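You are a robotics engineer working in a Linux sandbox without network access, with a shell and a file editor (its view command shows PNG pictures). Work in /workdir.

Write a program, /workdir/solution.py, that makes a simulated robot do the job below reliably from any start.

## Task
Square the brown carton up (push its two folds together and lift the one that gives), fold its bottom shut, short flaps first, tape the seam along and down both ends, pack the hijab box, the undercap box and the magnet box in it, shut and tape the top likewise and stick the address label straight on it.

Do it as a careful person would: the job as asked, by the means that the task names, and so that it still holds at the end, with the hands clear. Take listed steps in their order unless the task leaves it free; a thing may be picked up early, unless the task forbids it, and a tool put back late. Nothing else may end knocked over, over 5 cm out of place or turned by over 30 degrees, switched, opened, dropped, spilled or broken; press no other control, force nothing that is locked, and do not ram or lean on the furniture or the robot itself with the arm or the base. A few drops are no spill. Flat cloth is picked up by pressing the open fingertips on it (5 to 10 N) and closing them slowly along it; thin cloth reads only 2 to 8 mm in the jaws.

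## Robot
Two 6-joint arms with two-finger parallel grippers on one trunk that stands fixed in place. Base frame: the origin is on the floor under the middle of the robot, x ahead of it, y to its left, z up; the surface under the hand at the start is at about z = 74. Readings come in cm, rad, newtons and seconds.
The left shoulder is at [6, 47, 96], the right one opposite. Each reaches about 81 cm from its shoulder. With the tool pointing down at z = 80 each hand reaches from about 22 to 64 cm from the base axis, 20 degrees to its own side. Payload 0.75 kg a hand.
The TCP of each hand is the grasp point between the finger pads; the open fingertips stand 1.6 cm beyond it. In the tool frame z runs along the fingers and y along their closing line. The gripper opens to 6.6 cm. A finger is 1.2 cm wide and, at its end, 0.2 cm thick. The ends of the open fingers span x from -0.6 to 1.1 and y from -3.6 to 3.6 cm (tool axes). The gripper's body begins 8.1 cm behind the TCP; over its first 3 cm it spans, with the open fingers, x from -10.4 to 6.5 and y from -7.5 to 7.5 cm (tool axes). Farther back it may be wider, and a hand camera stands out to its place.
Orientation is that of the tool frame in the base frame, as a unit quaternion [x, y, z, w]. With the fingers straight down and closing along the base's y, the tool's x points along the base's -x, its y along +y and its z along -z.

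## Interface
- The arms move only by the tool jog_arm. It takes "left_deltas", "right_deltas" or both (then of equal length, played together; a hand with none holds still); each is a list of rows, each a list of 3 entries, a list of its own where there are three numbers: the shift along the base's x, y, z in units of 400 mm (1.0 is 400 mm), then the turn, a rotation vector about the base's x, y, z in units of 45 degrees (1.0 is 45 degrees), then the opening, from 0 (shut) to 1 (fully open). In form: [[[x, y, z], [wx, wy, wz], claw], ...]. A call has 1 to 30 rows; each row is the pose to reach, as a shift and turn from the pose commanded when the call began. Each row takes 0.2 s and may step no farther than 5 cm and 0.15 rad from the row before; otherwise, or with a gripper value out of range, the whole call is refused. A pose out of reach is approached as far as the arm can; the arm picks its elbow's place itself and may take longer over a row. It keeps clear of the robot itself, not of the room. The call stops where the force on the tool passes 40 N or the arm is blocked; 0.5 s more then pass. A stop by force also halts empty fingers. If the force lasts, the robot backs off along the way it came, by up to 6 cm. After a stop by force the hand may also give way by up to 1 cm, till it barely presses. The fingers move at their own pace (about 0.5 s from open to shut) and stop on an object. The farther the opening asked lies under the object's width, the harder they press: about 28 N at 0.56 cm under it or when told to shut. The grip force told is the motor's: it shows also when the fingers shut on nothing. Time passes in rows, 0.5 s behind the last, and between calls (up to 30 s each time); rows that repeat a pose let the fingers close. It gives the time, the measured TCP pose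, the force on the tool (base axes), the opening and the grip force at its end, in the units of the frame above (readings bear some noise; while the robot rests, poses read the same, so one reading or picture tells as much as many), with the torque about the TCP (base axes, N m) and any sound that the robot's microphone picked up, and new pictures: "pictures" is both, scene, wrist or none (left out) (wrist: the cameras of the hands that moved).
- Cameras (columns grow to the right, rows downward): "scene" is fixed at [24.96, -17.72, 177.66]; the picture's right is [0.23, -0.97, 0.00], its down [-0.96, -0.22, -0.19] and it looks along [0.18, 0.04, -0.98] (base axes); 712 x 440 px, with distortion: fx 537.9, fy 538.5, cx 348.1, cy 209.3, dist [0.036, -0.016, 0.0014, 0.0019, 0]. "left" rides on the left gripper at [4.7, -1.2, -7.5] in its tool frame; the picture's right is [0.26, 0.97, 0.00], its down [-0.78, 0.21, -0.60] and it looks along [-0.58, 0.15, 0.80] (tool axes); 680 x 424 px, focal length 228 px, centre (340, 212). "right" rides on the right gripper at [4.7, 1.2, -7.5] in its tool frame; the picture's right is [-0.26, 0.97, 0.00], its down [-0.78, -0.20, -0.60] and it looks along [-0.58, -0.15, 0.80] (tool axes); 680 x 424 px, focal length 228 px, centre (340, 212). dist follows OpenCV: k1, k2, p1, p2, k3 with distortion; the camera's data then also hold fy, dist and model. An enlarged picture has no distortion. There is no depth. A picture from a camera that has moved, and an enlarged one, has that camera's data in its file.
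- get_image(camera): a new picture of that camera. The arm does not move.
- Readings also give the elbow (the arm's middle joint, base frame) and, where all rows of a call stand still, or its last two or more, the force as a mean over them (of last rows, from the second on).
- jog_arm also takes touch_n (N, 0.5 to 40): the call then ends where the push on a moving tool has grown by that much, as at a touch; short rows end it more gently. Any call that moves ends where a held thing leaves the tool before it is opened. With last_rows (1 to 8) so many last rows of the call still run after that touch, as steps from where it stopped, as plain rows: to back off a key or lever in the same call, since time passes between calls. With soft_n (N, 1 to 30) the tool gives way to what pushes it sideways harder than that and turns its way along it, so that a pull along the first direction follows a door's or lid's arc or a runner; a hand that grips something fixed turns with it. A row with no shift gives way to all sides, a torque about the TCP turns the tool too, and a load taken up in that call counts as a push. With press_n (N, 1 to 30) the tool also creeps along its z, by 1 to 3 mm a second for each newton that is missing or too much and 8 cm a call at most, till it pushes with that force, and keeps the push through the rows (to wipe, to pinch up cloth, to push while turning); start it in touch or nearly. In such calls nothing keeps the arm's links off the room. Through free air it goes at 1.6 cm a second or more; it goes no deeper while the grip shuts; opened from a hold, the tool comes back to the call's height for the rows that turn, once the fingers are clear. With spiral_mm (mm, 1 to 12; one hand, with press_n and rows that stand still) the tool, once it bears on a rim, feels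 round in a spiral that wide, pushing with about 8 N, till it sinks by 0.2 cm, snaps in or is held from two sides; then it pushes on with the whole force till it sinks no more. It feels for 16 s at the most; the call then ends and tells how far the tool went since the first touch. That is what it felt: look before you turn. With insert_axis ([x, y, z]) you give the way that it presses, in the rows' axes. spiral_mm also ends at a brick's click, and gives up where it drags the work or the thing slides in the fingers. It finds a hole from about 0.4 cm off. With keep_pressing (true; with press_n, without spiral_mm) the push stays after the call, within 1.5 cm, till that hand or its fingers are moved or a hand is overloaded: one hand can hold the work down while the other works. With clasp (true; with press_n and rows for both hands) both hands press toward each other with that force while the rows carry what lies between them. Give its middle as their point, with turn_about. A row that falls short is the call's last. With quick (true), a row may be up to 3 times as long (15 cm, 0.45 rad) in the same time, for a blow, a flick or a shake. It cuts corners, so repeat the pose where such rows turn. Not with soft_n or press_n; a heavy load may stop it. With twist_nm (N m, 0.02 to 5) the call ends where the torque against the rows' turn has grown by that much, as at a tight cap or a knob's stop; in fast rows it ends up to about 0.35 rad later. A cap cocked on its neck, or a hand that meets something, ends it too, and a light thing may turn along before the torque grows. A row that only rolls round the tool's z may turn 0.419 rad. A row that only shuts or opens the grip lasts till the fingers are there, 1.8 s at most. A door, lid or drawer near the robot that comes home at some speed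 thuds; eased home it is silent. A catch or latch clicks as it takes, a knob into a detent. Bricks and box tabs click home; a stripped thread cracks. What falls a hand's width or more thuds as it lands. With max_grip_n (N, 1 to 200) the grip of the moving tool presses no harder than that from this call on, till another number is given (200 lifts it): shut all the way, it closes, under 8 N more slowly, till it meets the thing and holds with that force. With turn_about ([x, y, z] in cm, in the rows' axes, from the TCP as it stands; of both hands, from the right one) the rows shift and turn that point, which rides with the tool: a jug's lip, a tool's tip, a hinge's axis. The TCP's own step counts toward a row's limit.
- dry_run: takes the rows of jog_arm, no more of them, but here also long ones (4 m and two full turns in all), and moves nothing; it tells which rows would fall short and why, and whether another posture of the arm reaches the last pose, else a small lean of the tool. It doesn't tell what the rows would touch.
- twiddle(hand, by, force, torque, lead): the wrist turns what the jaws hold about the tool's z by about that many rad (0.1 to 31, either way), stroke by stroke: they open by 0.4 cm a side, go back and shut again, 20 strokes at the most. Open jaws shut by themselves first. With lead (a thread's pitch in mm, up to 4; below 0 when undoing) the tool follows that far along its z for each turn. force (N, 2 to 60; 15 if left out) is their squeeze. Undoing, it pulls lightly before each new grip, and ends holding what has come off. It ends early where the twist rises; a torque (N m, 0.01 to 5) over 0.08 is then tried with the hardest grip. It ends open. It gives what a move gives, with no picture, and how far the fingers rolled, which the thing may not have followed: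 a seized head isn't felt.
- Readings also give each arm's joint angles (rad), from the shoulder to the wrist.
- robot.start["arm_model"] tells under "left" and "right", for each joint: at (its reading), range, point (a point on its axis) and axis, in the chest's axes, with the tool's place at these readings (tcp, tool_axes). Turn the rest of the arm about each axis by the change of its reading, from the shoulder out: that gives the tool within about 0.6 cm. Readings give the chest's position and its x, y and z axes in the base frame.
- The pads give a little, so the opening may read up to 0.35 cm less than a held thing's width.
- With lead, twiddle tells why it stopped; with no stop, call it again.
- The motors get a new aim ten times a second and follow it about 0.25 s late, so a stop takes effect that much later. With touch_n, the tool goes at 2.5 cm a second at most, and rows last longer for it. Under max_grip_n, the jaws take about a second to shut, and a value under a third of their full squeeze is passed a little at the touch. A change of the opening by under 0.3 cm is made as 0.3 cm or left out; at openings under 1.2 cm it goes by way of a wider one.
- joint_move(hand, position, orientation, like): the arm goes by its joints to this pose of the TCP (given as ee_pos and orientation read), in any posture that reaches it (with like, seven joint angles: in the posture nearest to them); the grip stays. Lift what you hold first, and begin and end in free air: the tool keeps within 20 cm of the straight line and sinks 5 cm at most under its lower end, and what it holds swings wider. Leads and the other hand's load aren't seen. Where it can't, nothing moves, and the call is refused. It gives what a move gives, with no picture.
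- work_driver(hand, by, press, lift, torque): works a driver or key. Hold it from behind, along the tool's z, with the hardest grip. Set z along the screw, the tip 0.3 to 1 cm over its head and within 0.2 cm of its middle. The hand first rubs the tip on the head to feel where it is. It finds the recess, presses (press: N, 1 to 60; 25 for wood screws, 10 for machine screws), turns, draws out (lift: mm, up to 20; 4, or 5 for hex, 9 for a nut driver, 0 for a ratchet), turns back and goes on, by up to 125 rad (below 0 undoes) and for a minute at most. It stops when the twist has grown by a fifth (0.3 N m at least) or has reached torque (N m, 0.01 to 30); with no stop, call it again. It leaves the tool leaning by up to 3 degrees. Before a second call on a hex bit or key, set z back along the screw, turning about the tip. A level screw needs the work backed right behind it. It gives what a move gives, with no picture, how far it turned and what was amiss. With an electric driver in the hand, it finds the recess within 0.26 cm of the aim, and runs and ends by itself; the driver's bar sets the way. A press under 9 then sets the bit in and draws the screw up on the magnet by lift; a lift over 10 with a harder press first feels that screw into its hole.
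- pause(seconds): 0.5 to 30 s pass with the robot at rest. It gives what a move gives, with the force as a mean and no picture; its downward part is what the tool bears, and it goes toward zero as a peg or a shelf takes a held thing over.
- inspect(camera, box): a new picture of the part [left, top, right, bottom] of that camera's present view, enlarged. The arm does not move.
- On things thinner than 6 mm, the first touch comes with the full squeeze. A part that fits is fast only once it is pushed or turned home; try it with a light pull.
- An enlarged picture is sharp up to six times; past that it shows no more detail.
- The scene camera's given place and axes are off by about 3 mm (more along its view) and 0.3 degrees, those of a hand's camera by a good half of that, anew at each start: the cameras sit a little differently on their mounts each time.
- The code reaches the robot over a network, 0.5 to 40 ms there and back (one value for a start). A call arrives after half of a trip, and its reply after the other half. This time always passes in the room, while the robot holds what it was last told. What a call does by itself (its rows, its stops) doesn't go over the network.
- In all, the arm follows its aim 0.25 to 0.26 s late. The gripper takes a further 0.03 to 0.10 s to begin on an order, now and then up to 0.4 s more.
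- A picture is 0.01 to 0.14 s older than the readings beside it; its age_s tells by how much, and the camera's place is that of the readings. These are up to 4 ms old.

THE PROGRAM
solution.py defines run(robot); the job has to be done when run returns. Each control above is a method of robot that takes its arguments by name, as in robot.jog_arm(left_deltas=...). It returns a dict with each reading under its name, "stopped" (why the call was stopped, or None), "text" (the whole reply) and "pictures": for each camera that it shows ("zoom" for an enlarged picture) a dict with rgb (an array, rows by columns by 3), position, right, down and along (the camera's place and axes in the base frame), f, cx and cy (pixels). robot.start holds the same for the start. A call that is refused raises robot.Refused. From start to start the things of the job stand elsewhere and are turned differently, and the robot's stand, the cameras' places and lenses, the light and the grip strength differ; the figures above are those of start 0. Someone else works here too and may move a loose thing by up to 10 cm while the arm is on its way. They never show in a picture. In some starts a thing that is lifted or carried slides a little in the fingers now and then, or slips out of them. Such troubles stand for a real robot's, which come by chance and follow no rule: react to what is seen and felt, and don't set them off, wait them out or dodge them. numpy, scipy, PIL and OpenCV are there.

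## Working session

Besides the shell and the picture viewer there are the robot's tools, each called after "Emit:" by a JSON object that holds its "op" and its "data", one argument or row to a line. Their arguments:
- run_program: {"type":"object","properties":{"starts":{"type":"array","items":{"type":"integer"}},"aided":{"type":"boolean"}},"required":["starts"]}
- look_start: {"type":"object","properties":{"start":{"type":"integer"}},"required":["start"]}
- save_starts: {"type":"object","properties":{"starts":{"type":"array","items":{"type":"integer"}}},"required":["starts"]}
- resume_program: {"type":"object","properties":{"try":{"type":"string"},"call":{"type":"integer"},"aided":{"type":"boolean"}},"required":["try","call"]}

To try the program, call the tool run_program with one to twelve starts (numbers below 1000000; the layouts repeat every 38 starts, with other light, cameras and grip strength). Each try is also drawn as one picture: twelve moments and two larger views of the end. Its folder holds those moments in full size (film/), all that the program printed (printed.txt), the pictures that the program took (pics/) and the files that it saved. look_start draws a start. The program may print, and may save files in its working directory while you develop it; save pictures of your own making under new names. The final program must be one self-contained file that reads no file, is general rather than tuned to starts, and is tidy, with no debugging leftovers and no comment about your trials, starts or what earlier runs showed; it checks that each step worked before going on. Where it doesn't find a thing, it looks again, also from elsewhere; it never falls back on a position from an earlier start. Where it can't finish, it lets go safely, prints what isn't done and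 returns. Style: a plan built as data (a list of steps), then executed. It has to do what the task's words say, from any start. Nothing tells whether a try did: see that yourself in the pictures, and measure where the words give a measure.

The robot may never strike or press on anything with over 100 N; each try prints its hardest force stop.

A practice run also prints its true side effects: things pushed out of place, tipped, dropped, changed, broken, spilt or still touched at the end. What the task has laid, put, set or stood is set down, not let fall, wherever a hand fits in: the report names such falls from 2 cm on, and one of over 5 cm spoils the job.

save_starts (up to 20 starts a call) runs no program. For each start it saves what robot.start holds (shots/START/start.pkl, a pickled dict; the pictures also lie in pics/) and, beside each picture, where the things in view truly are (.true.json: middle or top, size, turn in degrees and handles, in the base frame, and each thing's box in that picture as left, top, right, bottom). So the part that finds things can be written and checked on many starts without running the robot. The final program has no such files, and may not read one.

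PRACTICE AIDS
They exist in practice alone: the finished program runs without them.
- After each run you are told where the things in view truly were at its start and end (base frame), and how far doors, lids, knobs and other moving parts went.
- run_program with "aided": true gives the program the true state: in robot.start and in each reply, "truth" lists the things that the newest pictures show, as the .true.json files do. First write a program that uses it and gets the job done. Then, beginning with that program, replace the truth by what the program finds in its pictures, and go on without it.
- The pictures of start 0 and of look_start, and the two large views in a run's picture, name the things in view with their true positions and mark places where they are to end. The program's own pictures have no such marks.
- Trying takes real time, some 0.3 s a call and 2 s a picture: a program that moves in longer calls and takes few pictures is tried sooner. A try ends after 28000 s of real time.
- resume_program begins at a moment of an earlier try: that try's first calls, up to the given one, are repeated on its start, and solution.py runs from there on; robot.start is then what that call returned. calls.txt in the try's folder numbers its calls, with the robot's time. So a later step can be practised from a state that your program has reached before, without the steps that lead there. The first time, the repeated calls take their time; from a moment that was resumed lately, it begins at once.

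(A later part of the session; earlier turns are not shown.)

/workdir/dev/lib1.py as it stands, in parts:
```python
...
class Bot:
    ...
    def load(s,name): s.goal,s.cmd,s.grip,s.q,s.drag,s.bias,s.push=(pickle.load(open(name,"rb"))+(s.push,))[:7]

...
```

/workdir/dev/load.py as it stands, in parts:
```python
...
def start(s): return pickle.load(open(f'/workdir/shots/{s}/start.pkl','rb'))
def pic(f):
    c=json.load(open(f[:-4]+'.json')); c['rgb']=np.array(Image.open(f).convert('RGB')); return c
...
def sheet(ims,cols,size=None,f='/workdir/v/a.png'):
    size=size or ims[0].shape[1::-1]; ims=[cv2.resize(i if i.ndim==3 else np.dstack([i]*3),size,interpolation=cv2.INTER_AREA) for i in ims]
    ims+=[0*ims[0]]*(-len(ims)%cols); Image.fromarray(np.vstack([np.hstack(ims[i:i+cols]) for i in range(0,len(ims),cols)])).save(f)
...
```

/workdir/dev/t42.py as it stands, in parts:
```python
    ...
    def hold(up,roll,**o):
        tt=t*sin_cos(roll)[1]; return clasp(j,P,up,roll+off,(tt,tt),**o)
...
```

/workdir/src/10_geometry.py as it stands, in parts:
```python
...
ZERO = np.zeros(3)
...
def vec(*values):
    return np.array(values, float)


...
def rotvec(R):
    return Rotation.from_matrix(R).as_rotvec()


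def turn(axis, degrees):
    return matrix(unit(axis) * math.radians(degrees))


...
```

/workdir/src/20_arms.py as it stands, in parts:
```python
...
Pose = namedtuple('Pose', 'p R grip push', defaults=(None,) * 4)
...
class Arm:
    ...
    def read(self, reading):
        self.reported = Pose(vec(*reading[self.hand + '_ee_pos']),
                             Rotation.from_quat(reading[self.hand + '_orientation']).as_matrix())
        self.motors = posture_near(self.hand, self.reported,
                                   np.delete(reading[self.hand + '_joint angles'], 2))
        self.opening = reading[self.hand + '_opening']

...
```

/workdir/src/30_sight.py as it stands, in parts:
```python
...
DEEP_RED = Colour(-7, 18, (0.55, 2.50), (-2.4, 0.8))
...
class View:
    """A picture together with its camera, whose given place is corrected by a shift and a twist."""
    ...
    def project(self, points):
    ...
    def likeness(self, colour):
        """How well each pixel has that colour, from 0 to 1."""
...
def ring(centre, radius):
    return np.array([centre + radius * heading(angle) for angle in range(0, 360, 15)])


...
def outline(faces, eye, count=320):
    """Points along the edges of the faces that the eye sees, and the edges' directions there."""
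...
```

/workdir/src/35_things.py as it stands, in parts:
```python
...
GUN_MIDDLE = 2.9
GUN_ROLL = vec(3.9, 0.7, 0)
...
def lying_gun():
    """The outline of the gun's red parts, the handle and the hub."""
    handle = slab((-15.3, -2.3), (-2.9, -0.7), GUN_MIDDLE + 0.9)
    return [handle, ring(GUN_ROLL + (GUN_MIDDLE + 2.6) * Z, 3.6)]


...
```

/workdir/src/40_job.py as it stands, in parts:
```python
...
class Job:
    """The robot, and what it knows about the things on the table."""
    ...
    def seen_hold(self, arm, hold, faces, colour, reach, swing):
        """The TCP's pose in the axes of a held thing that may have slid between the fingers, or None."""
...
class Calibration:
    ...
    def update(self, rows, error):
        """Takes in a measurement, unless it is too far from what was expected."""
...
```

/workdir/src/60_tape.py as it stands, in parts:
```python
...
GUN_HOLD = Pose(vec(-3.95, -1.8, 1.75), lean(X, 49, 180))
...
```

```bash
cd /workdir; cat src/20_arms.py
```

```text
# --------------------------------------------------------------------------------------------
# The arms
# --------------------------------------------------------------------------------------------

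TIP = 1.6
OPENING = 6.6
SHOULDER = {'left': vec(6, 47, 96), 'right': vec(6, -47, 96)}
MIRROR = {'left': -1, 'right': 1}
UPPER_ARM, FOREARM, WRIST_TO_TCP = vec(6, 0, 30), 30.0, 20.0
ARM_LENGTH = norm(UPPER_ARM) + FOREARM
JOINT_LOW = vec(-3.05, -1.81, 0.035, -3.05, -1.83, -3.05)
JOINT_HIGH = vec(3.05, 1.22, 3.10, 3.05, 2.19, 3.05)
WRIST_BEND = 4
FOLDED = vec(0.1, -0.35, 2.0)
RAISED = vec(-0.35, 1.3)

# The joints are soft: their stiffness (N cm/rad), how far friction and gravity leave them behind
# their command (rad), and how uncertain the torques are that follow from this (N cm).
STIFFNESS = vec(6000, 26500, 22700, 1200, 4000, 1000)
DRAG = vec(2.2, 10, 6, 3.5, 4, 3) / 1000
SAG = vec(0.5, -6, -3.5, 0, 0, 0) / 1000
TORQUE_NOISE = vec(15, 250, 140, 6, 15, 5)

# A pose of the TCP, the opening (0 to 1) and the force to exert there. None keeps what was.
Pose = namedtuple('Pose', 'p R grip push', defaults=(None,) * 4)


def tip_at(point, R, grip=None, push=None):
    return Pose(point - TIP * R[:, 2], R, grip, push)


def moved(pose, shift):
    return pose._replace(p=pose.p + shift)


def about_z(angle):
    sin, cos = math.sin(angle), math.cos(angle)
    return np.array([[cos, -sin, 0], [sin, cos, 0], [0, 0, 1]])


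def about_y(angle):
    sin, cos = math.sin(angle), math.cos(angle)
    return np.array([[cos, 0, sin], [0, 1, 0], [-sin, 0, cos]])


def chain(hand, q):
    """The TCP's pose at these joint angles, with each joint's axis and a point on it."""
    side, shoulder = MIRROR[hand], SHOULDER[hand]
    base = about_z(side * q[0])
    elbow = shoulder + base @ about_y(q[1]) @ UPPER_ARM
    forearm = base @ about_y(q[1] + q[2])
    wrist = elbow + FOREARM * forearm[:, 2]
    rolled = forearm @ about_z(side * q[3])
    R = rolled @ about_y(q[4]) @ about_z(side * q[5])
    axes = [side * Z, base[:, 1], base[:, 1], side * forearm[:, 2], rolled[:, 1], side * R[:, 2]]
    points = [shoulder, shoulder, elbow, wrist, wrist, wrist]
    return Pose(wrist + WRIST_TO_TCP * R[:, 2], R), np.array(axes), np.array(points)


def jacobian(hand, q, point=ZERO):
    """How a point of the tool (tool axes) moves and turns with the joints."""
    pose, axes, points = chain(hand, q)
    return np.vstack([np.cross(axes, pose.p + pose.R @ point - points).T, axes.T])


def slack(hand, pose):
    """How much farther the arm could stretch at this pose."""
    return ARM_LENGTH - norm(pose.p - WRIST_TO_TCP * pose.R[:, 2] - SHOULDER[hand])


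def within_reach(hand, pose, spare):
    """The pose, drawn toward the shoulder if the arm could not stretch that much farther."""
    inward = unit(SHOULDER[hand] - pose.p + WRIST_TO_TCP * pose.R[:, 2])
    return moved(pose, max(0.0, spare - slack(hand, pose)) * inward)


def postures(hand, pose):
    """The joint angles for a pose, with the wrist bent one way and the other."""
    wrist = pose.p - WRIST_TO_TCP * pose.R[:, 2] - SHOULDER[hand]
    upper, crook = norm(UPPER_ARM), math.atan2(UPPER_ARM[0], UPPER_ARM[2])
    swing, side = math.atan2(wrist[1], wrist[0]), MIRROR[hand]
    bend = math.acos(min(1.0, (wrist @ wrist - upper ** 2 - FOREARM ** 2) / (2 * upper * FOREARM)))
    lift = (math.atan2(norm(wrist[:2]), wrist[2]) - crook
            - math.atan2(FOREARM * math.sin(bend), upper + FOREARM * math.cos(bend)))
    M = (about_z(swing) @ about_y(lift + bend + crook)).T @ pose.R
    roll, spin = math.atan2(M[1, 2], M[0, 2]), math.atan2(M[2, 1], -M[2, 0])
    pitch = math.acos(min(1.0, max(-1.0, M[2, 2])))
    return [vec(side * swing, lift, bend + crook, side * wrap(roll + half, math.tau), sign * pitch,
                side * wrap(spin + half, math.tau)) for sign, half in ((1, 0), (-1, math.pi))]


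def posture_near(hand, pose, near):
    options = postures(hand, pose)
    for q in options:
        q[3::2] = near[3::2] + wrap(q[3::2] - near[3::2], math.tau)
    return min(options, key=lambda q: np.abs(q - near).sum())


def blend(a, b, share):
    R = matrix(share * rotvec(b.R @ a.R.T)) @ a.R
    push = None if a.push is None or b.push is None else a.push + share * (b.push - a.push)
    return Pose(a.p + share * (b.p - a.p), R, b.grip, push)


def steps_between(a, b, length, angle):
    return max(1, math.ceil(max(norm(b.p - a.p) / length, norm(rotvec(b.R @ a.R.T)) / angle) - 1e-6))


def best_posture(hand, path):
    """The posture to begin a path in, and how easily the arm follows it (over 0 if it can)."""
    poses = [path[0]]
    for a, b in zip(path, path[1:]):
        count = steps_between(a, b, 6, 0.2)
        poses += [blend(a, b, (i + 1) / count) for i in range(count)]
    reach = (min(slack(hand, pose) for pose in poses) - 3.5) / 10
    options = []
    for first in postures(hand, path[0]):
        Q = np.array(list(itertools.accumulate(poses, lambda q, pose: posture_near(hand, pose, q),
                                               initial=first)))
        margin = min((Q - JOINT_LOW).min(), (JOINT_HIGH - Q).min(),
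                     (Q[:, WRIST_BEND] * np.sign(first[WRIST_BEND])).min() - 0.1) - 0.08
        options.append((min(margin, 0.4) - 0.04 * np.abs(Q[:, 3]).mean(), margin, first))
    _, margin, first = max(options, key=lambda option: option[0])
    return first, min(reach, margin)


class Arm:
    """One arm: where it is meant to be, what it is told, and where it is."""

    def __init__(self, hand, reading):
        self.hand, self.offsets = hand, np.zeros(6)
        self.empty()
        self.relax()
        self.read(reading)
        self.restart(min(1.0, self.opening / OPENING))

    def empty(self):
        self.carry(TIP * Z, 0.0, ZERO, np.zeros((0, 3)))

    def carry(self, point, weight, centre, extent):
        """Notes the held thing: where it works, its weight and centre, and its outer points."""
        self.point, self.weight, self.centre, self.extent = point, weight, centre, extent

    def read(self, reading):
        self.reported = Pose(vec(*reading[self.hand + '_ee_pos']),
                             Rotation.from_quat(reading[self.hand + '_orientation']).as_matrix())
        self.motors = posture_near(self.hand, self.reported,
                                   np.delete(reading[self.hand + '_joint angles'], 2))
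        self.opening = reading[self.hand + '_opening']

    @property
    def joints(self):
        return self.motors + self.offsets

    @property
    def pose(self):
        return chain(self.hand, self.joints)[0]

    def restart(self, grip):
        """Takes the measured pose as the commanded one, which is roughly so after a stop."""
        self.told, self.goal = self.reported, self.pose._replace(grip=grip, push=ZERO)
        self.q, self.drag, self.told_exactly = self.joints, np.zeros(6), False

    def relax(self):
        """Forgets the corrections that were made to the commands."""
        self.bias, self.trim = SAG, np.zeros(6)

    def _holding_torque(self, q):
        return self.weight * jacobian(self.hand, q, self.centre)[2]

    def aim(self, goal):
        """The command that brings the soft arm to a goal and makes it push there."""
        q = posture_near(self.hand, goal, self.q)
        self.drag = np.clip(self.drag + (q - self.q) / 0.003, -1, 1)
        self.q, self.goal = q, goal
        torque = goal.push @ jacobian(self.hand, q, self.point)[:3] + self._holding_torque(q)
        lead = DRAG * (1 + self.weight / 12) * self.drag + self.bias + torque / STIFFNESS
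        motors = chain(self.hand, q - self.offsets)[0]
        lead = self.trim + jacobian(self.hand, q - self.offsets) @ lead
        return within_reach(self.hand, Pose(motors.p + lead[:3], matrix(lead[3:]) @ motors.R, goal.grip), 2)

    def at(self, place, R, grip=None, push=None):
        """The pose that puts the working point at a place."""
        return Pose(place - R @ self.point, R, grip, push)

    def place(self):
        """Where the working point is."""
        return self.pose.p + self.pose.R @ self.point

    def lag(self):
        """How far the working point is short of its goal."""
        return self.goal.p + self.goal.R @ self.point - self.place()

    def correct(self):
        """Takes up what the arm falls short by in free air."""
        shift = np.clip(self.goal.p - self.pose.p, -1.5, 1.5)
        twist = np.clip(rotvec(self.goal.R @ self.pose.R.T), -0.06, 0.06)
        self.trim = self.trim + 0.8 * np.r_[shift, twist]

    def force(self, free=None):
        """The force on the working point, from how far the joints yield.

        free is a direction in which the force is known to be small.
        """
        q, told = self.joints, posture_near(self.hand, self.told, self.motors)
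        yielded = self.motors - told + SAG + DRAG * self.drag
        torque = (STIFFNESS * yielded + self._holding_torque(q)) / TORQUE_NOISE
        lever = jacobian(self.hand, q, self.point)[:3].T / TORQUE_NOISE[:, None]
        if free is not None:
            lever, torque = np.vstack([lever, free / 1.5]), np.r_[torque, 0]
        return np.linalg.lstsq(lever, torque, rcond=None)[0]

    def give(self, direction):
        """How far the working point yields to one newton."""
        lever = direction @ jacobian(self.hand, self.q, self.point)[:3]
        return float((lever ** 2 / STIFFNESS).sum())


def hand_points(grip):
    """Points on the outside of a hand (tool axes): fingers, rail, camera, bracket and wrist."""
    half = grip * OPENING / 2
    points = [(x * (0.6 + 0.34 * back), y * min(half + 0.2 + 0.5 * back, 6.5), TIP - back)
              for back in (0, 1.2, 2.5, 4, 6.5) for x in (-1, 0, 1) for y in (-1, 1)]
    points += [(x, y, z) for x in (-2, 2) for y in (-7.5, -4, 0, 4, 7.5) for z in (-8.1, -11.1)]
    points += [(x, y, z) for x in (-10.4, -7) for y in (-2.2, 2.2) for z in (-8.1, -12)]
    points += [(6.5, y, z) for y in (-2.5, 0, 2.5) for z in (-6.8, -9.5)]
    points += [(x, y, z) for x in (-3.5, 3.5) for y in (-3.5, 3.5) for z in (-15, -19, -23)]
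    return np.array(points, float)


def outer_points(pose, extent=np.zeros((0, 3))):
    return pose.p + np.vstack([hand_points(pose.grip), extent]) @ pose.R.T


def sweep(hand, start, end, lift):
    """Poses along a straight line of the joints, with the arm raised in between."""
    shares = np.linspace(0, 1, 8 + math.ceil(np.abs(end - start).sum() / 0.02))[:, None]
    line = start + shares * (end - start)
    line[:, 1:3] += lift * np.clip(5 * np.minimum(shares, 1 - shares), 0, 1) * (RAISED - line[:, 1:3])
    poses = [chain(hand, q)[0] for q in line]
    kept = poses[:1]
    for pose, following in zip(poses[1:], poses[2:]):
        if steps_between(kept[-1], following, 4.4, 0.135) > 1:
            kept.append(pose)
    return kept[1:] + poses[-1:]


class Body:
    """Both arms, moved together."""

    def __init__(self, robot, room):
        self.robot, self.room = robot, room
        self.left, self.right = self.arms = Arm('left', robot.start), Arm('right', robot.start)
        self.heard = ''

    def _take(self, reading):
        self.heard += ''.join(line for line in reading['text'].splitlines() if line.startswith('heard'))
        for arm in self.arms:
            arm.read(reading)

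    def _jog(self, commands, goals, options):
        """Plays the commands for these goals. Gives the goals to go on with, and why they stopped."""
        rows = {arm.hand + '_deltas': [[((c.p - arm.told.p) / 40).tolist(),
                                        (rotvec(c.R @ arm.told.R.T) / (math.pi / 4)).tolist(),
                                        float(np.clip(c.grip, 0, 1))] for c in path]
                for arm, path in commands.items()}
        reading = self.robot.jog_arm(**rows, **options)
        self._take(reading)
        for arm, path in commands.items():
            arm.told = path[-1]
        if reading['stopped']:
            for arm in self.arms:
                arm.restart(arm.goal.grip)
            lost = re.search(r'row (\d+) \((\w+) hand\): the held thing left', reading['stopped'])
            if lost and not len(getattr(self, lost[2]).extent):
                # The open fingers have only come off something that they touched.
                return goals[int(lost[1]) - 1:], None
            return [], reading['stopped']
        short = re.search(r'out of reach.*?row (\d+)(?:.*?short by ([\d.]+) cm and ([\d.]+) rad)?', reading['text'])
        if not short:
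            return [], None
        for arm, goal in goals[int(short[1]) - 1].items():
            arm.told, arm.told_exactly = arm.aim(goal._replace(p=arm.pose.p, R=arm.pose.R)), False
        slight = short[2] and float(short[2]) < 1 and float(short[3]) < 0.08
        return goals[int(short[1]):], None if slight else 'a pose was out of reach'

    def move(self, waypoints, speed=4.0, spin=0.12, hold=0, may_stop=False, **options):
        """Follows straight lines through waypoints, each a pose for every arm that moves.

        speed and spin are cm and rad to a row. Tells whether the arms got to the end.
        """
        arms = list(waypoints[0])
        last, goals = {arm: arm.goal for arm in arms}, []
        for waypoint in waypoints:
            full = {arm: Pose(*(old if new is None else new
                                for old, new in zip(last[arm], waypoint[arm]))) for arm in arms}
            count = max(max(steps_between(last[arm], full[arm], speed, spin),
                            math.ceil(norm(full[arm].push - last[arm].push) / 2.5)) for arm in arms)
            goals += [{arm: blend(last[arm], full[arm], (i + 1) / count) for arm in arms}
                      for i in range(count)]
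            last = full
        goals += [last] * hold
        self.heard = ''
        while goals:
            commands, rows = {arm: [arm.told] for arm in arms}, []
            while goals and len(rows) < 25 and all(
                    norm(rotvec(goals[0][arm].R @ arm.told.R.T)) < 2.7 for arm in arms):
                aims = {arm: arm.aim(goal) for arm, goal in goals[0].items()}
                count = max(steps_between(commands[arm][-1], aims[arm], 4.9, 0.148) for arm in arms)
                rows += [goals.pop(0)] * count
                for arm, path in commands.items():
                    path += [blend(path[-1], aims[arm], (i + 1) / count) for i in range(count)]
            left_over, why = self._jog({arm: path[1:] for arm, path in commands.items()}, rows, options)
            if why and may_stop:
                return False
            if why:
                raise Trouble(f'the arm stopped ({why})')
            goals = left_over + goals
        return True

    def go(self, arm, *poses, **options):
        return self.move([{arm: pose} for pose in poses], **options)

    def shift(self, arm, by, **options):
        return self.go(arm, Pose(arm.goal.p + by), **options)

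    def wait(self, seconds):
        self._take(self.robot.pause(seconds=seconds))

    def settle(self, *arms, times=1):
        """Brings arms that are in free air onto their goals."""
        for _ in range(times):
            for arm in arms:
                arm.correct()
            self.move([{arm: Pose() for arm in arms}])
        for arm in arms:
            arm.correct()

    def touch_down(self, arms, depth, step):
        """Lowers the hands step by step, each until it bears on something."""
        for _ in range(round(depth / step)):
            free = [arm for arm in arms if arm.lag()[2] > -0.38]
            if free:
                self.move([{arm: Pose(arm.goal.p - step * Z) for arm in free}])

    def level(self, arm, tolerance=0.06):
        """Works the arm through its friction to just the height of its goal."""
        for _ in range(8):
            short = arm.goal.p[2] - arm.pose.p[2]
            if abs(short) < tolerance:
                return
            change = np.r_[np.linalg.solve(jacobian(arm.hand, arm.q)[:3, :3], short * Z), ZERO]
            reverses = (change * arm.drag < 0) & (np.abs(change) > 0.001)
            arm.drag = np.where(reverses, np.sign(change) / 2, arm.drag)
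            arm.bias = arm.bias + change
            self.go(arm, Pose())

    def set_joints(self, arm, motors):
        """Commands the joints themselves, after which the commanded pose is known exactly."""
        pose = chain(arm.hand, motors)[0]
        reading = self.robot.joint_move(hand=arm.hand, position=pose.p.tolist(),
                                        orientation=Rotation.from_matrix(pose.R).as_quat().tolist(),
                                        like=np.insert(motors, 2, 0).tolist())
        self._take(reading)
        arm.restart(arm.goal.grip)
        if reading['stopped']:
            raise Trouble(f"the arm stopped ({reading['stopped']})")
        arm.told, arm.told_exactly = pose, True

    def flip_wrist(self, arm):
        """Bends a nearly straight wrist over to its other side, which jogging cannot do."""
        motors = arm.q - arm.offsets
        motors[WRIST_BEND] *= -1
        self.set_joints(arm, motors)

    def _route(self, arm, end, grip):
        """The lowest sweep to a posture that keeps the hand and its load clear of the room."""
        def clearance(pose):
            points = outer_points(pose._replace(grip=grip), arm.extent)
            return min(self.room.clearance(points), points[:, 2].min() - TABLE)

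        wanted = np.clip(0.8 * min(clearance(arm.goal), clearance(chain(arm.hand, end)[0])), 1, 3)
        routes = []
        for lift in (0, 0.15, 0.3, 0.5, 0.8):
            poses = sweep(arm.hand, arm.q, end, lift)
            lacking = sum(max(0.0, wanted - clearance(pose)) for pose in poses)
            routes.append((lacking + lift, poses))
            if not lacking:
                break
        return [pose._replace(grip=grip, push=ZERO) for pose in min(routes, key=lambda r: r[0])[1]]

    def _sweep(self, ends, grips):
        routes = {arm: self._route(arm, end, grips[arm]) for arm, end in ends.items()}
        for arm in ends:
            arm.relax()
        self.move([{arm: route[min(i, len(route) - 1)] for arm, route in routes.items()}
                   for i in range(max(map(len, routes.values())))], speed=4.5, spin=0.14)

    def travel(self, waypoints):
        """Swings the arms through free air to the first waypoint, in postures that suit them all."""
        ends, grips, folded = {}, {}, {}
        for arm, first in waypoints[0].items():
            ends[arm], ease = best_posture(arm.hand, [waypoint[arm] for waypoint in waypoints])
            if ease < -0.2:
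                raise Trouble(f'the {arm.hand} arm cannot reach that')
            grips[arm] = arm.goal.grip if first.grip is None else first.grip
            bend = arm.q[WRIST_BEND]
            if bend * ends[arm][WRIST_BEND] < 0:
                rolls = ends[arm] if bend > 0 else arm.q
                folded[arm] = np.r_[FOLDED, rolls[3], 0.3 * np.sign(bend), rolls[5]]
        if folded:
            self._sweep(folded, grips)
        for arm in folded:
            self.flip_wrist(arm)
        self._sweep(ends, grips)
        for arm, end in ends.items():
            if np.abs(arm.joints - end).max() > 0.5:
                raise Trouble(f'the {arm.hand} arm took another posture')
            if not arm.told_exactly:
                goal = arm.goal
                self.set_joints(arm, arm.motors + SAG)
                self.go(arm, goal)
            arm.correct()

    def reach(self, arm, *poses):
        self.travel([{arm: pose} for pose in poses])


Block = namedtuple('Block', 'place length width height')


def block_distance(block, points):
    local = block.place.local(points)
    beyond = np.stack([np.abs(local[..., 0]) - block.length / 2,
                       np.abs(local[..., 1]) - block.width / 2, local[..., 2] - block.height], -1)
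    return np.linalg.norm(np.maximum(beyond, 0), axis=-1) + np.minimum(beyond.max(axis=-1), 0)


class Room:
    """What stands in the hands' way: known things as blocks, and other clutter as maps."""

    CORNER, CELLS, CELL = vec(15, -85), (150, 300), 0.5
    LOW, TALL = 4.5, 30.0
    UNSEEN = {'unseen near': Block(Place(55, 0, 0), 60, 180, 9.5),
              'unseen far': Block(Place(75, 0, 0), 28, 180, TALL)}

    def __init__(self):
        self.blocks = {'platform': Block(Place(0, 0, 0), 42, 140, 10.5), **self.UNSEEN}
        self.edge = 25.0
        self.clutter, self.free = {}, np.zeros(self.CELLS)

    def cells(self):
        index = np.moveaxis(np.indices(self.CELLS), 0, -1)
        return np.dstack([self.CORNER + self.CELL * index, np.full(self.CELLS, TABLE)])

    def chart(self, low, tall, free):
        """Takes the cells that hold low or tall clutter, and those that are free."""
        self.clutter = {height: self.CELL * ndimage.distance_transform_edt(~mask)
                        for height, mask in ((self.LOW, low), (self.TALL, tall)) if mask.any()}
        self.free = self.CELL * ndimage.distance_transform_edt(free)

    def _read(self, chart, points):
        index = np.moveaxis((points[..., :2] - self.CORNER) / self.CELL, -1, 0)
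        return ndimage.map_coordinates(chart, index, order=1, mode='nearest')

    def elbow_room(self, points):
        """How far points lie inside the free part of the table."""
        return self._read(self.free, points)

    def distances(self, points, without=()):
        """How far points are from everything on the table but the things named."""
        found = [np.hypot(self._read(chart, points), np.maximum(points[..., 2] - TABLE - height, 0))
                 for height, chart in self.clutter.items()]
        found += [block_distance(block, points) for name, block in self.blocks.items()
                  if name not in without]
        return np.min(found, axis=0)

    def clearance(self, points, without=()):
        return float(self.distances(points, without).min())
```

```bash
cd /workdir; cat dev/load.py; cat dev/mont.py; ls runs | tail -20; python dev/mont.py 146_start6 2 1 pics/281_right.png ../146_start9/pics/305_right.png ../146_start0/pics/292_right.png ../146_start2/pics/309_right.png; cat runs/146_start6/pics/281_right.json; grep -h "gun hold" runs/14[0-6]*/printed.txt | head -100
```

```text
import glob,pickle,json,sys
import numpy as np
np.set_printoptions(precision=2, suppress=True, linewidth=160)
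for _f in sorted(glob.glob('/workdir/src/[0-9]*.py')): exec(compile(open(_f).read(),_f,'exec'))
from PIL import Image
sys.path.insert(0,'/workdir/dev')
from layouts import get,things
def start(s): return pickle.load(open(f'/workdir/shots/{s}/start.pkl','rb'))
def pic(f):
    c=json.load(open(f[:-4]+'.json')); c['rgb']=np.array(Image.open(f).convert('RGB')); return c
def draw(im,view,faces,place,col=(0,255,255),k=1):
    p,_=outline(faces,place.local(view.eye),300)
    for u,v in view.project(place.world(p))*k:
        if 0<=u<im.shape[1]-1 and 0<=v<im.shape[0]-1: im[int(v+.5),int(u+.5)]=col
def sheet(ims,cols,size=None,f='/workdir/v/a.png'):
    size=size or ims[0].shape[1::-1]; ims=[cv2.resize(i if i.ndim==3 else np.dstack([i]*3),size,interpolation=cv2.INTER_AREA) for i in ims]
    ims+=[0*ims[0]]*(-len(ims)%cols); Image.fromarray(np.vstack([np.hstack(ims[i:i+cols]) for i in range(0,len(ims),cols)])).save(f)
def log(*a): print(*a)
def tucked():
    o={}
    for d in sorted(glob.glob('/workdir/runs/06[79]*')+glob.glob('/workdir/runs/070*')):
        o[int(d.split('start')[1])]=sorted(glob.glob(d+'/pics/*scene.png'))[1]
    return o
def ortho(v,pts): return np.dstack([v.sample(v.rgb[...,k].astype(np.float32),pts) for k in range(3)]).astype(np.uint8)[::-1,::-1]
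#!/usr/bin/env python3
"""mont.py RUN [cols] [scale] [pattern|a:b ...] -> v/a.png"""
import sys,glob,os
from PIL import Image, ImageDraw
run=sys.argv[1]
ds=sorted(glob.glob('/workdir/runs/*'))
d=ds[-1] if run=='last' else [x for x in ds if os.path.basename(x).startswith(run)][0]
cols=int(sys.argv[2]) if len(sys.argv)>2 else 3
sc=float(sys.argv[3]) if len(sys.argv)>3 else 1
fs=[f for f in sorted(glob.glob(d+'/pics/*.png')) if not os.path.basename(f).startswith('000')]
if len(sys.argv)>4:
    o=[]
    for a in sys.argv[4:]:
        if ':' in a: o+=fs[slice(*[int(x) if x else None for x in a.split(':')])]
        elif a.lstrip('-').isdigit(): o.append(fs[int(a)])
        else: o+=sorted(glob.glob(d+'/'+a))
    fs=o
w,h=int(712*sc),int(443*sc)
W=Image.new('RGB',(w*cols,h*((len(fs)+cols-1)//cols)))
for i,f in enumerate(fs):
    im=Image.open(f).convert('RGB'); k=min(w/im.width,h/im.height); im=im.resize((int(im.width*k),int(im.height*k)),Image.LANCZOS)
    ImageDraw.Draw(im).text((3,3),os.path.basename(f),fill=(255,255,0)); W.paste(im,((i%cols)*w,(i//cols)*h))
W.save('/workdir/v/a.png'); print(d,len(fs))
135_start1
136_start7
137_start7
138_start7
139_start3
139_start5
139_start7
139_start8
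140_start5
141_start5
142_start3
143_start7
144_start7
145_start7
146_start0
146_start2
146_start4
146_start5
146_start6
146_start9
/workdir/runs/146_start6 4
{"position": [60.57, -57.57, 97.63], "right": [-0.2521, -0.9545, -0.1595], "down": [-0.9356, 0.1983, 0.2922], "along": [-0.2473, 0.2229, -0.943], "f": 228.2, "cx": 340.0, "cy": 212.0, "age_s": 0.118}
```

View /workdir/v/a.png

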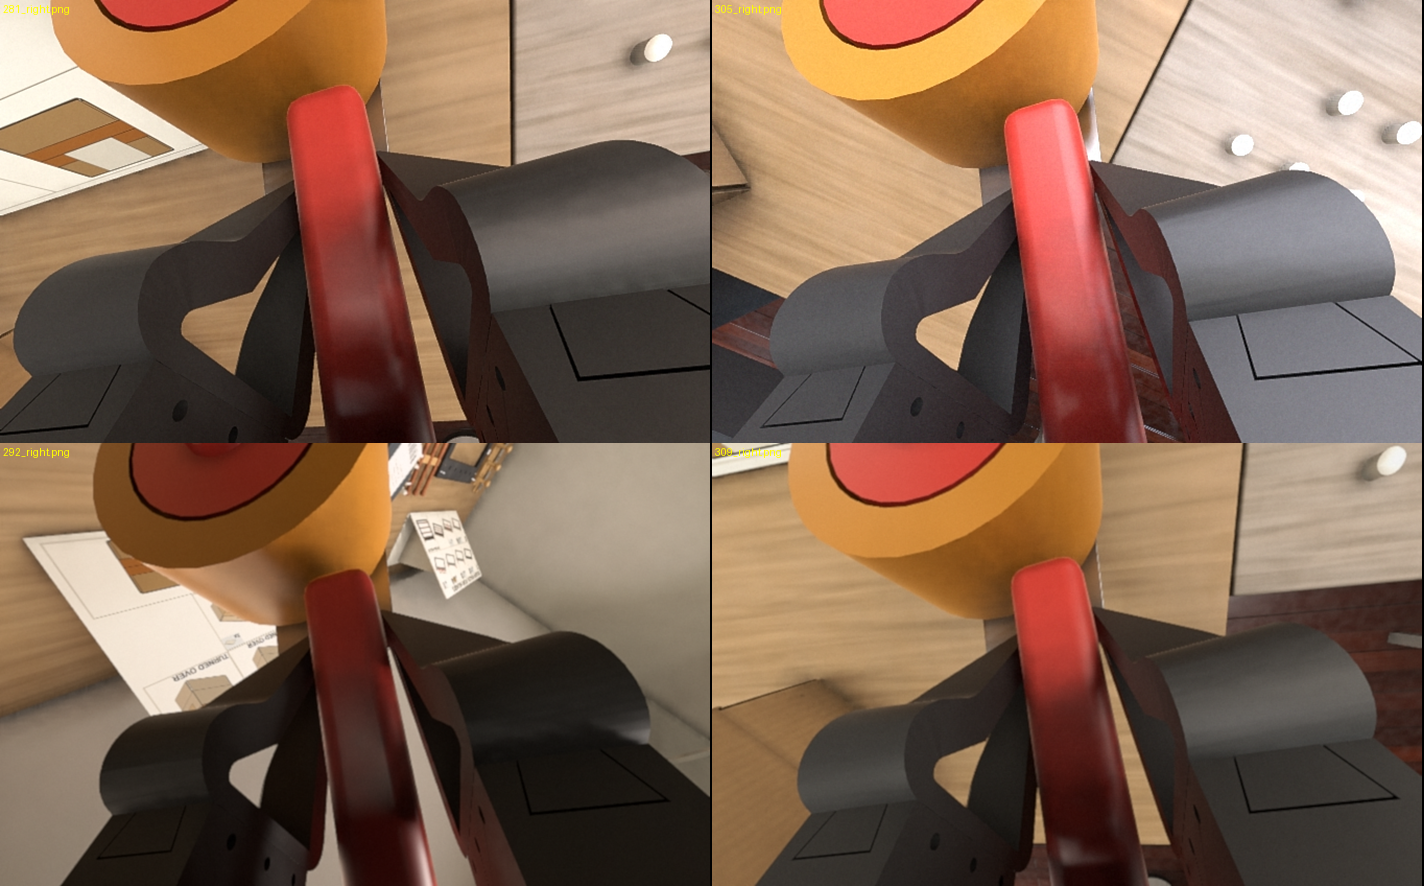

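```bash
cd /workdir; ls shots | tr '\n' ' '; cat sm; cat lg; ls runs/146_start6; grep -h "gun hold" runs/146_start*/printed.txt | head -3; cat > dev/t70.py <<'E'
exec(open('/workdir/dev/load.py').read())
import os
out=[]
for d in sorted(glob.glob('/workdir/runs/1[2-4]*')):
    s=int(d.split('start')[1])
    for f in sorted(glob.glob(d+'/pics/*_right.png')):
        im=np.array(Image.open(f).convert('RGB')).astype(float)
        h,w=im.shape[:2]
        r=im[int(h*.35):int(h*.8),int(w*.42):int(w*.6)]
        red=((r[...,0]>1.8*r[...,1])&(r[...,0]>30)).mean()
        if red>0.25: out.append((s,f))
print(len(out))
from collections import Counter
print(Counter(f.split('/')[3] for s,f in out))
pickle.dump(out,open('/workdir/dev/gunpics.pkl','wb'))
E
python dev/t70.py
```

```text
0 1 10 11 12 13 14 15 16 17 18 19 2 20 21 22 23 24 25 26 27 28 29 3 30 31 32 33 34 35 36 37 4 5 6 7 8 9 #!/bin/bash
# sm run : compact summary of all starts of a run
for d in /workdir/runs/$1*; do echo "$(basename $d): $(grep -c . $d/log.txt) lines; $(grep '^END' $d/log.txt | cut -c1-80)"; grep -E '^(XX|>>)|!!' $d/log.txt | grep -Ev 'heard: (rip|snap)$' | awk '/^>>/{s=$2" "$(NF-2);next}{print "  [" s "] " $0}' | sed -E "s/; the commanded pose is now the measured one//g; s/ \(the readings are from after the stop\)//g; s/the force on the tool passed its limit at 40 N/F40/g; s/'//g; s/ +/ /g" | cut -c1-${2:-150} | head -${3:-12}; done
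#!/bin/bash
# lg [run-prefix] [width] : log of the newest (or named) run
d=$(ls -d /workdir/runs/${1:-}* | tail -1); echo $d; cat $d/log.txt | grep -v "^== saved" | grep -Ev '^ +!! call [0-9]+ +heard: (rip)$' | sed -E "s/; the commanded pose is now the measured one//g; s/ \(the readings are from after the stop\)//g; s/the force on the tool passed its limit at 40 N/F40/g; s/'//g; s/\.0\b//g; s/, / /g; s/fit_standing_carton/stand/; s/fit_lying_carton/lying/; s/fit_flat_carton/flat/; s/ \w+: 0\b//g; s/ [0-9.]+s$//; s/ 0?[0-9]+:[0-9]+:[0-9]+$//" | cut -c1-${2:-170}
calls.txt
film
film.png
log.txt
pics
printed.txt
solution.py
state_s0.pkl
state_s1.pkl
state_s2.pkl
state_s3.pkl
state_s4.pkl
state_s5.pkl
state_s6.pkl
views
253
Counter({'136_start7': 35, '131_start3': 28, '131_start7': 22, '146_start6': 21, '134_start7': 20, '146_start0': 15, '131_start6': 12, '133_start3': 12, '139_start7': 9, '122_start2': 6, '122_start4': 6, '139_start8': 6, '146_start2': 6, '146_start4': 6, '129_start1': 4, '120_start4': 3, '121_start4': 3, '122_start1': 3, '122_start3': 3, '124_start1': 3, '125_start1': 3, '132_start3': 3, '135_start1': 3, '138_start7': 3, '139_start3': 3, '143_start7': 3, '144_start7': 3, '145_start7': 3, '123_start1': 2, '128_start1': 2, '146_start9': 2})
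```

```bash
cd /workdir; cat > dev/t71.py <<'E'
exec(open('/workdir/dev/load.py').read())
pics=pickle.load(open('/workdir/dev/gunpics.pkl','rb'))
_st={}
def toolview(s,f):
    if s not in _st:
        st=start(s); c=st['pictures']['right']
        p=vec(*st['right_ee_pos']); R=Rotation.from_quat(st['right_orientation']).as_matrix()
        _st[s]={'position':(vec(*c['position'])-p)@R, **{k:vec(*c[k])@R for k in ('right','down','along')}}
    c=pic(f); c.update(_st[s]); return View(c)
class A: pose=Pose(ZERO,np.eye(3))
class J:
    def __init__(s,v): s.v=v
    def wrist_view(s,arm): return s.v
def show(v,hold,faces,im,col):
    eye=hold.p+hold.R@v.eye
    p,_=outline(faces,eye,1500)
    for u,w in v.project((p-hold.p)@hold.R):
        if 0<=u<im.shape[1]-2 and 0<=w<im.shape[0]-2: im[int(w):int(w)+2,int(u):int(u)+2]=col
def desc(h): return None if h is None else (np.round(h.p-GUN_HOLD.p,1)[[0,2]].tolist(), round(float(np.degrees(rotvec(h.R@GUN_HOLD.R.T))[1]),1))
if __name__=='__main__':
    ims=[]
    for s,f in [(6,'146_start6/pics/281'),(9,'146_start9/pics/305'),(0,'146_start0/pics/292'),(2,'146_start2/pics/309')]:
        v=toolview(s,'/workdir/runs/'+f+'_right.png')
        h=Job.seen_hold(J(v),A,GUN_HOLD,lying_gun(),DEEP_RED,4.5,45)
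        h2=Job.seen_hold(J(v),A,GUN_HOLD,lying_gun(),DEEP_RED,1,6)
        print(s,desc(h),desc(h2),v.focal,v.eye)
        im=v.rgb.copy(); like=v.likeness(DEEP_RED); im=(im*(0.4+0.6*like[...,None])).astype(np.uint8)
        show(v,GUN_HOLD,lying_gun(),im,(0,255,255))
        if h: show(v,h,lying_gun(),im,(0,255,0))
        ims.append(im)
    sheet(ims,2)
E
python dev/t71.py
```

```text
6 ([-6.8, 0.0], -46.1) ([-0.1, -0.8], 0.2) [228.2 228.2] [ 4.78  1.24 -7.57]
9 ([-6.1, 0.2], -48.9) ([0.1, -0.5], -1.2) [228.2 228.2] [ 4.76  1.23 -7.58]
0 ([-2.1, 1.5], -23.3) ([-0.4, 0.6], -2.1) [228.2 228.2] [ 4.68  1.19 -7.58]
2 ([0.3, -0.1], 0.5) ([0.3, -0.1], 0.5) [228.2 228.2] [ 4.68  1.19 -7.59]
```

View /workdir/v/a.png

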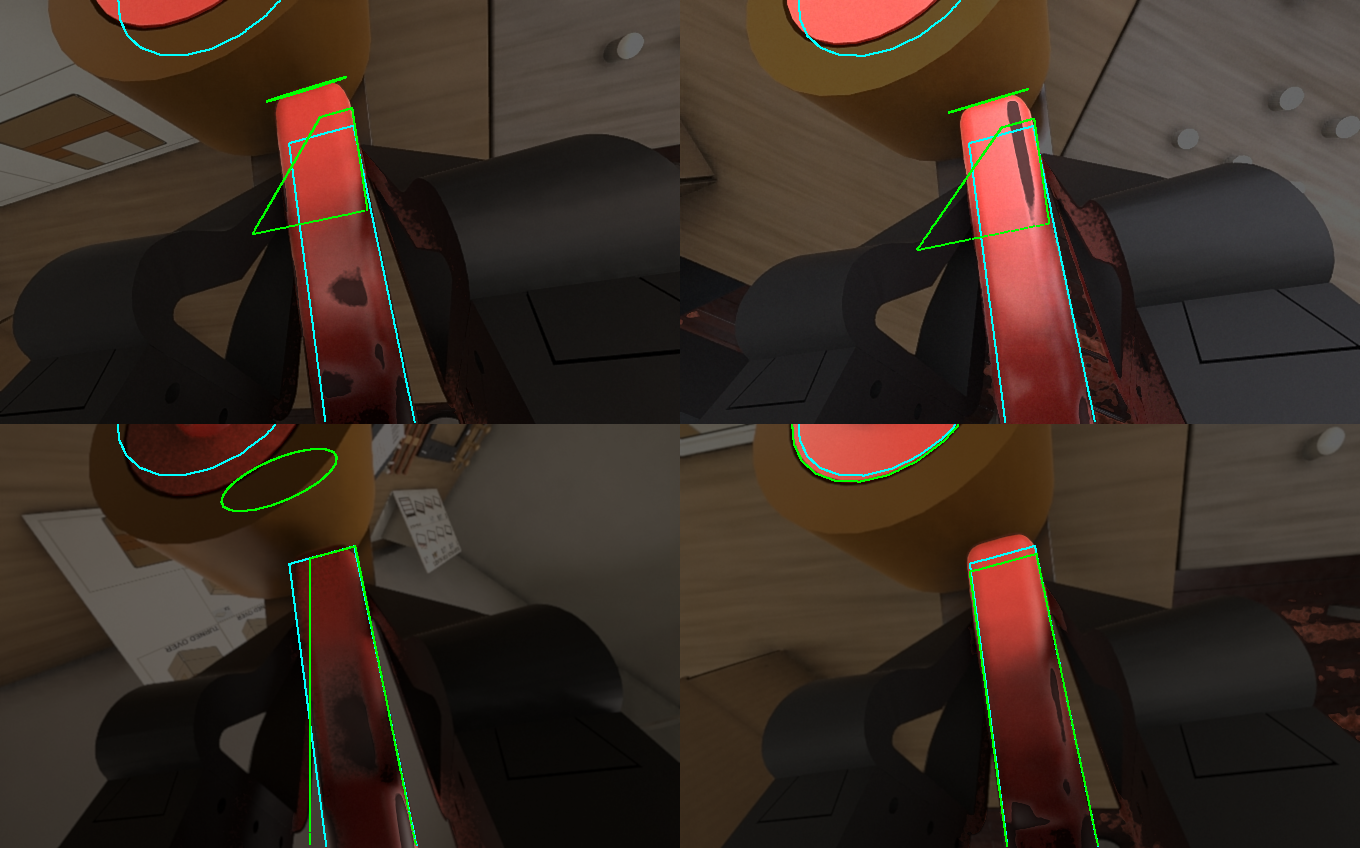

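```bash
cd /workdir; cat dev/r6.py; cat dev/full.py; cat gl; grep -n "seen_hold" src/*; grep -h -B1 -A1 "gun hold" runs/146_start6/log.txt | head -20
```

```text
import os
def run(robot):
    run_,idx,*more=open('/workdir/dev/which.txt').read().split(); idx=int(idx)
    job=load_job(robot,run_,f's{idx}'); trace_roller(job,True)
    for a in job.body.arms: a.__dict__.setdefault('told_exactly',False)
    if not more: PLAN[idx]=PLAN[idx]._replace(tries=1)
    go_on(job,idx,int(more[0]) if more else idx+1)
def run(robot):
    job=Job(Proxy(robot)); trace_roller(job,False); go_on(job)
#!/bin/bash
# gl run from to : compact roller trace
./lg $1 200 | grep "^   go" | awk -v a=$2 -v b=$3 '$2>=a && $2<=b' | cut -c7-170 | sed 's/ pt \[[^]]*\]//; s/ lead \[[^]]*\]//; s/heard: //; s/pry 0//; s/-0\b\([] ]\)/0\1/g'
src/40_job.py:92:    def seen_hold(self, arm, hold, faces, colour, reach, swing):
src/60_tape.py:52:    hold = job.seen_hold(job.right, GUN_HOLD, lying_gun(), DEEP_RED, 4.5, 45) or job.gun_hold
src/75_boxes.py:52:    return job.seen_hold(job.left, hold, cuboid(box.size), box.colour, 1.5, 20) or hold
   grip 32.8 2.18
   gun hold True [-6.2, 0.0, -0.0] -46.7 2.18
   gun_sits_well False TRUE droop 0 centre [0.5, 0.2, 3.0] handle [-8.8, -1.5, 2.9] 1.8s
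--
   grip 33.0 2.18
   gun hold True [-6.4, 0.0, 0.1] -48.3 2.18
   gun_sits_well False TRUE droop 0 centre [0.4, 0.3, 2.8] handle [-9.0, -1.5, 2.8] 2.2s
--
   grip 32.6 2.18
   gun hold True [-6.8, 0.0, -0.1] -47.4 2.18
   gun_sits_well False TRUE droop 0 centre [0.4, 0.3, 2.9] handle [-9.0, -1.5, 2.8] 2.3s
--
   grip 32.2 2.18
   gun hold True [-6.4, 0.0, -0.1] -48.9 2.18
   gun_sits_well False TRUE droop 0 centre [0.2, 0.4, 2.8] handle [-9.1, -1.5, 2.8] 2.1s
--
   grip 32.0 2.18
   gun hold True [-6.0, 0.0, 0.1] -48.3 2.18
   gun_sits_well False TRUE droop 0 centre [0.3, 0.4, 2.7] handle [-9.0, -1.5, 2.8] 1.8s
```

```bash
cd /workdir; grep -n "droop" -B14 -A6 dev/*.py | grep -v "^dev/t[0-9]" | cut -c1-200 | head -70; sed -n 40,75p src/75_boxes.py
```

```text
dev/harness.py-148-            try: action(job)
dev/harness.py-149-            except Exception as e:
dev/harness.py-150-                log(f'XX call {job.robot.calls}',repr(e),' < '.join(f'{f.name}:{f.lineno}' for f in traceback.extract_tb(e.__traceback__)[:0:-1][:5])); raise
dev/harness.py-151-        return att(job,logged)
dev/harness.py-152-    def carry_out(job,step):
dev/harness.py-153-        i=[k for k,s in enumerate(PLAN) if s is step][0]; save_job(job,f's{i}'); log('>>',i,step.what,f'call {job.robot.calls} t={job.robot.time:.0f}',time.strftime('%H:%M:%S'))
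dev/harness.py-154-        if i>=STOP[0]: raise Done
dev/harness.py-155-        return co(job,step)
dev/harness.py-156-    spy('look_closely',lambda r,job,box,place:f'{box.name} {rnd(r)} exp {rnd(place)} TRUE {truth_box(job,box)}')
dev/harness.py-157-    spy('hold_now',lambda r,job,box,hold:f'slid {rnd(r.p-hold.p)} {rnd(np.degrees(rotvec(r.R@hold.R.T)))} open {job.left.opening}')
dev/harness.py-158-    def gun_true(r,job,*a):
dev/harness.py-159-        t=next((t for t in job.robot.newest if t['name']=='red tape gun'),None)
dev/harness.py-160-        if not t or not t.get('handles'): return f'{r} no truth'
dev/harness.py-161-        p=job.right.pose; pl=GUN_HOLD; c,h=(pl.R@((vec(*q)-p.p)@p.R)+pl.p for q in (t['centre'],t['handles'][0])); d=c-h
dev/harness.py:162:        return f'{r} TRUE droop {round(math.degrees(math.atan2(d[2],d[0])))} centre {rnd(c)} handle {rnd(h)}'
dev/harness.py-163-    spy('gun_sits_well',gun_true)
dev/harness.py-164-STOP=[99]
dev/harness.py-165-def go_on(job,first=0,stop=99):
dev/harness.py-166-    STOP[0]=stop; spies(job); instrument(); undone=PLAN[first:]
dev/harness.py-167-    try:
dev/harness.py-168-        while undone and carry_out(job,undone[0]): undone.pop(0)
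dev/harness.py-169-    except Done: return
dev/harness.py-170-    attempt(job,Job.stand_clear); print('UNDONE',undone[0].what) if undone else print('ALL DONE'); log('END',[s.what for s in undone][:1],job.robot.time,time.strftime('%H:%M:%S'))
dev/harness.py-171-def gun_in_hand(job,pic=False):
dev/harness.py-172-    job.robot.get_image(camera='scene'); t=next((t for t in job.robot.newest if t['name']=='red tape gun'),None)
dev/harness.py-173-    if pic or not t: job.robot.get_image(camera='right'); t=t or next((t for t in job.robot.newest if t['name']=='red tape gun'),None)
dev/harness.py-174-    p=job.right.pose
dev/harness.py-175-    if not t or not t.get('handles'): log('   gun not seen',job.right.opening); return
dev/harness.py-176-    c=(vec(*t['centre'])-p.p)@p.R; h=(vec(*t['handles'][0])-p.p)@p.R; d=c-h
dev/harness.py:177:    log('   gun',job.robot.calls,'centre',rnd(c),'handle',rnd(h),'droop',round(math.degrees(math.atan2(d[2],abs(d[0])))),'open',job.right.opening,'tilt',t['tilt'])
--
    del job.room.blocks[box.name]
    job.held = box, hold, place
    body.shift(arm, 7 * Z, speed=1.2, may_stop=True)
    if not holds_box(job, box):
        raise Trouble(f'the {box.name} does not come up')
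    return hold


def hold_now(job, box, hold):
    """The TCP's pose in the axes of the held box, which may have slid between the fingers."""
    if not holds_box(job, box):
        raise Trouble(f'the {box.name} has slipped out of the fingers')
    return job.seen_hold(job.left, hold, cuboid(box.size), box.colour, 1.5, 20) or hold


def holding_at(hold, base, axes):
    """The pose that gives the held box these axes, with the middle of its base at a point."""
    return Pose(base + axes @ hold.p, axes @ hold.R)


def let_go(job):
    job.left.empty()
    job.held = None
    job.body.go(job.left, job.left.pose, Pose(grip=1), hold=4)


def set_box_down(job, box, hold, goal):
    body, arm = job.body, job.left
    pose = holding_at(hold, goal.at(), goal.axes)
    body.reach(arm, moved(pose, 7 * Z), pose)
    pose = holding_at(hold_now(job, box, hold), goal.at(), goal.axes)
    body.go(arm, moved(pose, 5 * Z))
    body.settle(arm)
    body.go(arm, moved(pose, -0.5 * Z), speed=1)
    let_go(job)
    note_box(job, box, goal)
```

```bash
cd /workdir; cat > dev/t72.py <<'E'
exec(open('/workdir/dev/t71.py').read().split("if __name__")[0])
from scipy import optimize
import time
def solids(front=-2.3,half=1.3,hub=2.6,rad=3.6,w=1.1):
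    handle=np.array(list(itertools.product((-10,front),(-1.8-w,-1.8+w),(GUN_MIDDLE-half,GUN_MIDDLE+half))))
    return [handle, ring(GUN_ROLL+(GUN_MIDDLE+hub)*Z,rad)]
def mk(x): return Pose(GUN_HOLD.p+(x[0],0,x[1]), turn(Y,10*x[2])@GUN_HOLD.R)
def scorer(v):
    like=ndimage.grey_closing(v.likeness(DEEP_RED)[::2,::2],size=(9,9))-0.5
    def score(x,S):
        h=mk(x); m=np.zeros(like.shape,np.uint8)
        for s in S:
            px=np.clip(v.project((s-h.p)@h.R)*8,-1e5,1e5)
            cv2.fillConvexPoly(m,cv2.convexHull(px.astype(np.int32)),1,shift=4)
        return float((like*m).sum())/1000
    return score
def fit(v,S,sc=None):
    sc=sc or scorer(v)
    g=sorted(itertools.product(np.arange(-4,4.1,1),(-1,0,1),np.arange(-4.5,1.6,0.75)),key=lambda x:-sc(x,S))[:3]
    r=min((optimize.minimize(lambda x:-sc(x,S),x0,method='Nelder-Mead',options=dict(initial_simplex=np.array(x0)+np.vstack([np.zeros(3),0.5*np.eye(3)]),xatol=0.03,fatol=0.01)) for x0 in g),key=lambda r:r.fun)
    return r.x,-r.fun
if __name__=='__main__':
    sel=[(6,'146_start6/pics/281'),(9,'146_start9/pics/305'),(0,'146_start0/pics/292'),(2,'146_start2/pics/309')]
    vs=[toolview(s,'/workdir/runs/'+f+'_right.png') for s,f in sel]
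    for s in (1,3,4,7,8): vs.append(toolview(*[p for p in pics if p[0]==s][-1]))
    scs=[scorer(v) for v in vs]
    P=dict(front=-2.3,half=1.3,hub=2.6,rad=3.6,w=1.1)
    for name,vals in (('half',(0.9,1.2,1.5,1.8)),('front',(-2.8,-2.3,-1.8,-1.3)),('w',(1.0,1.1,1.2))):
        best=None
        for val in vals:
            S=solids(**{**P,name:val}); t=time.time(); R=[fit(v,S,sc) for v,sc in zip(vs,scs)]
            tot=sum(r[1] for r in R); print(name,val,round(tot,2),np.mean([r[0] for r in R],0),np.std([r[0] for r in R],0),round(time.time()-t,1))
            if not best or tot>best[0]: best=tot,val
        P[name]=best[1]
    S=solids(**P); ims=[]
    for v,sc in zip(vs,scs):
        x,q=fit(v,S,sc); print(x,q); h=mk(x); im=v.rgb.copy()
        for s in S: cv2.polylines(im,[cv2.convexHull(v.project((s-h.p)@h.R).astype(np.int32))],True,(0,255,0),2)
        ims.append(im)
    sheet(ims,3,(453,283))
E
python dev/t72.py
```

```text
half 0.9 29.97 [ 0.29 -0.33 -0.11] [0.31 0.26 0.71] 0.5
half 1.2 30.2 [ 0.16 -0.15  0.13] [0.28 0.26 0.72] 0.5
half 1.5 30.19 [ 0.04 -0.    0.33] [0.28 0.25 0.74] 0.4
half 1.8 30.0 [-0.08  0.15  0.53] [0.28 0.25 0.76] 0.4
front -2.8 29.26 [ 0.14 -0.17  0.08] [0.28 0.25 0.77] 0.4
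front -2.3 30.2 [ 0.16 -0.15  0.13] [0.28 0.26 0.72] 0.6
front -1.8 30.91 [ 0.16 -0.14  0.17] [0.29 0.27 0.7 ] 0.5
front -1.3 30.22 [ 0.22 -0.15  0.19] [0.29 0.28 0.64] 0.4
w 1.0 31.1 [ 0.26 -0.26  0.01] [0.31 0.28 0.64] 0.5
w 1.1 30.91 [ 0.16 -0.14  0.17] [0.29 0.27 0.7 ] 0.4
w 1.2 30.06 [ 0.11 -0.06  0.28] [0.29 0.27 0.76] 0.4
[-0.26 -0.73 -0.04] 3.35628125
[ 0.   -0.47 -0.14] 3.8961533203125
[ 0.3   0.25 -0.33] 1.7838179931640625
[ 0.42 -0.22 -0.09] 3.61369970703125
[ 0.28 -0.34  1.76] 3.2270361328125
[ 0.14  0.03 -0.64] 3.72890478515625
[ 0.95 -0.57 -0.12] 3.8657783203125
[ 0.19 -0.17 -0.11] 3.7927255859375
[ 0.33 -0.16 -0.24] 3.83468505859375
```

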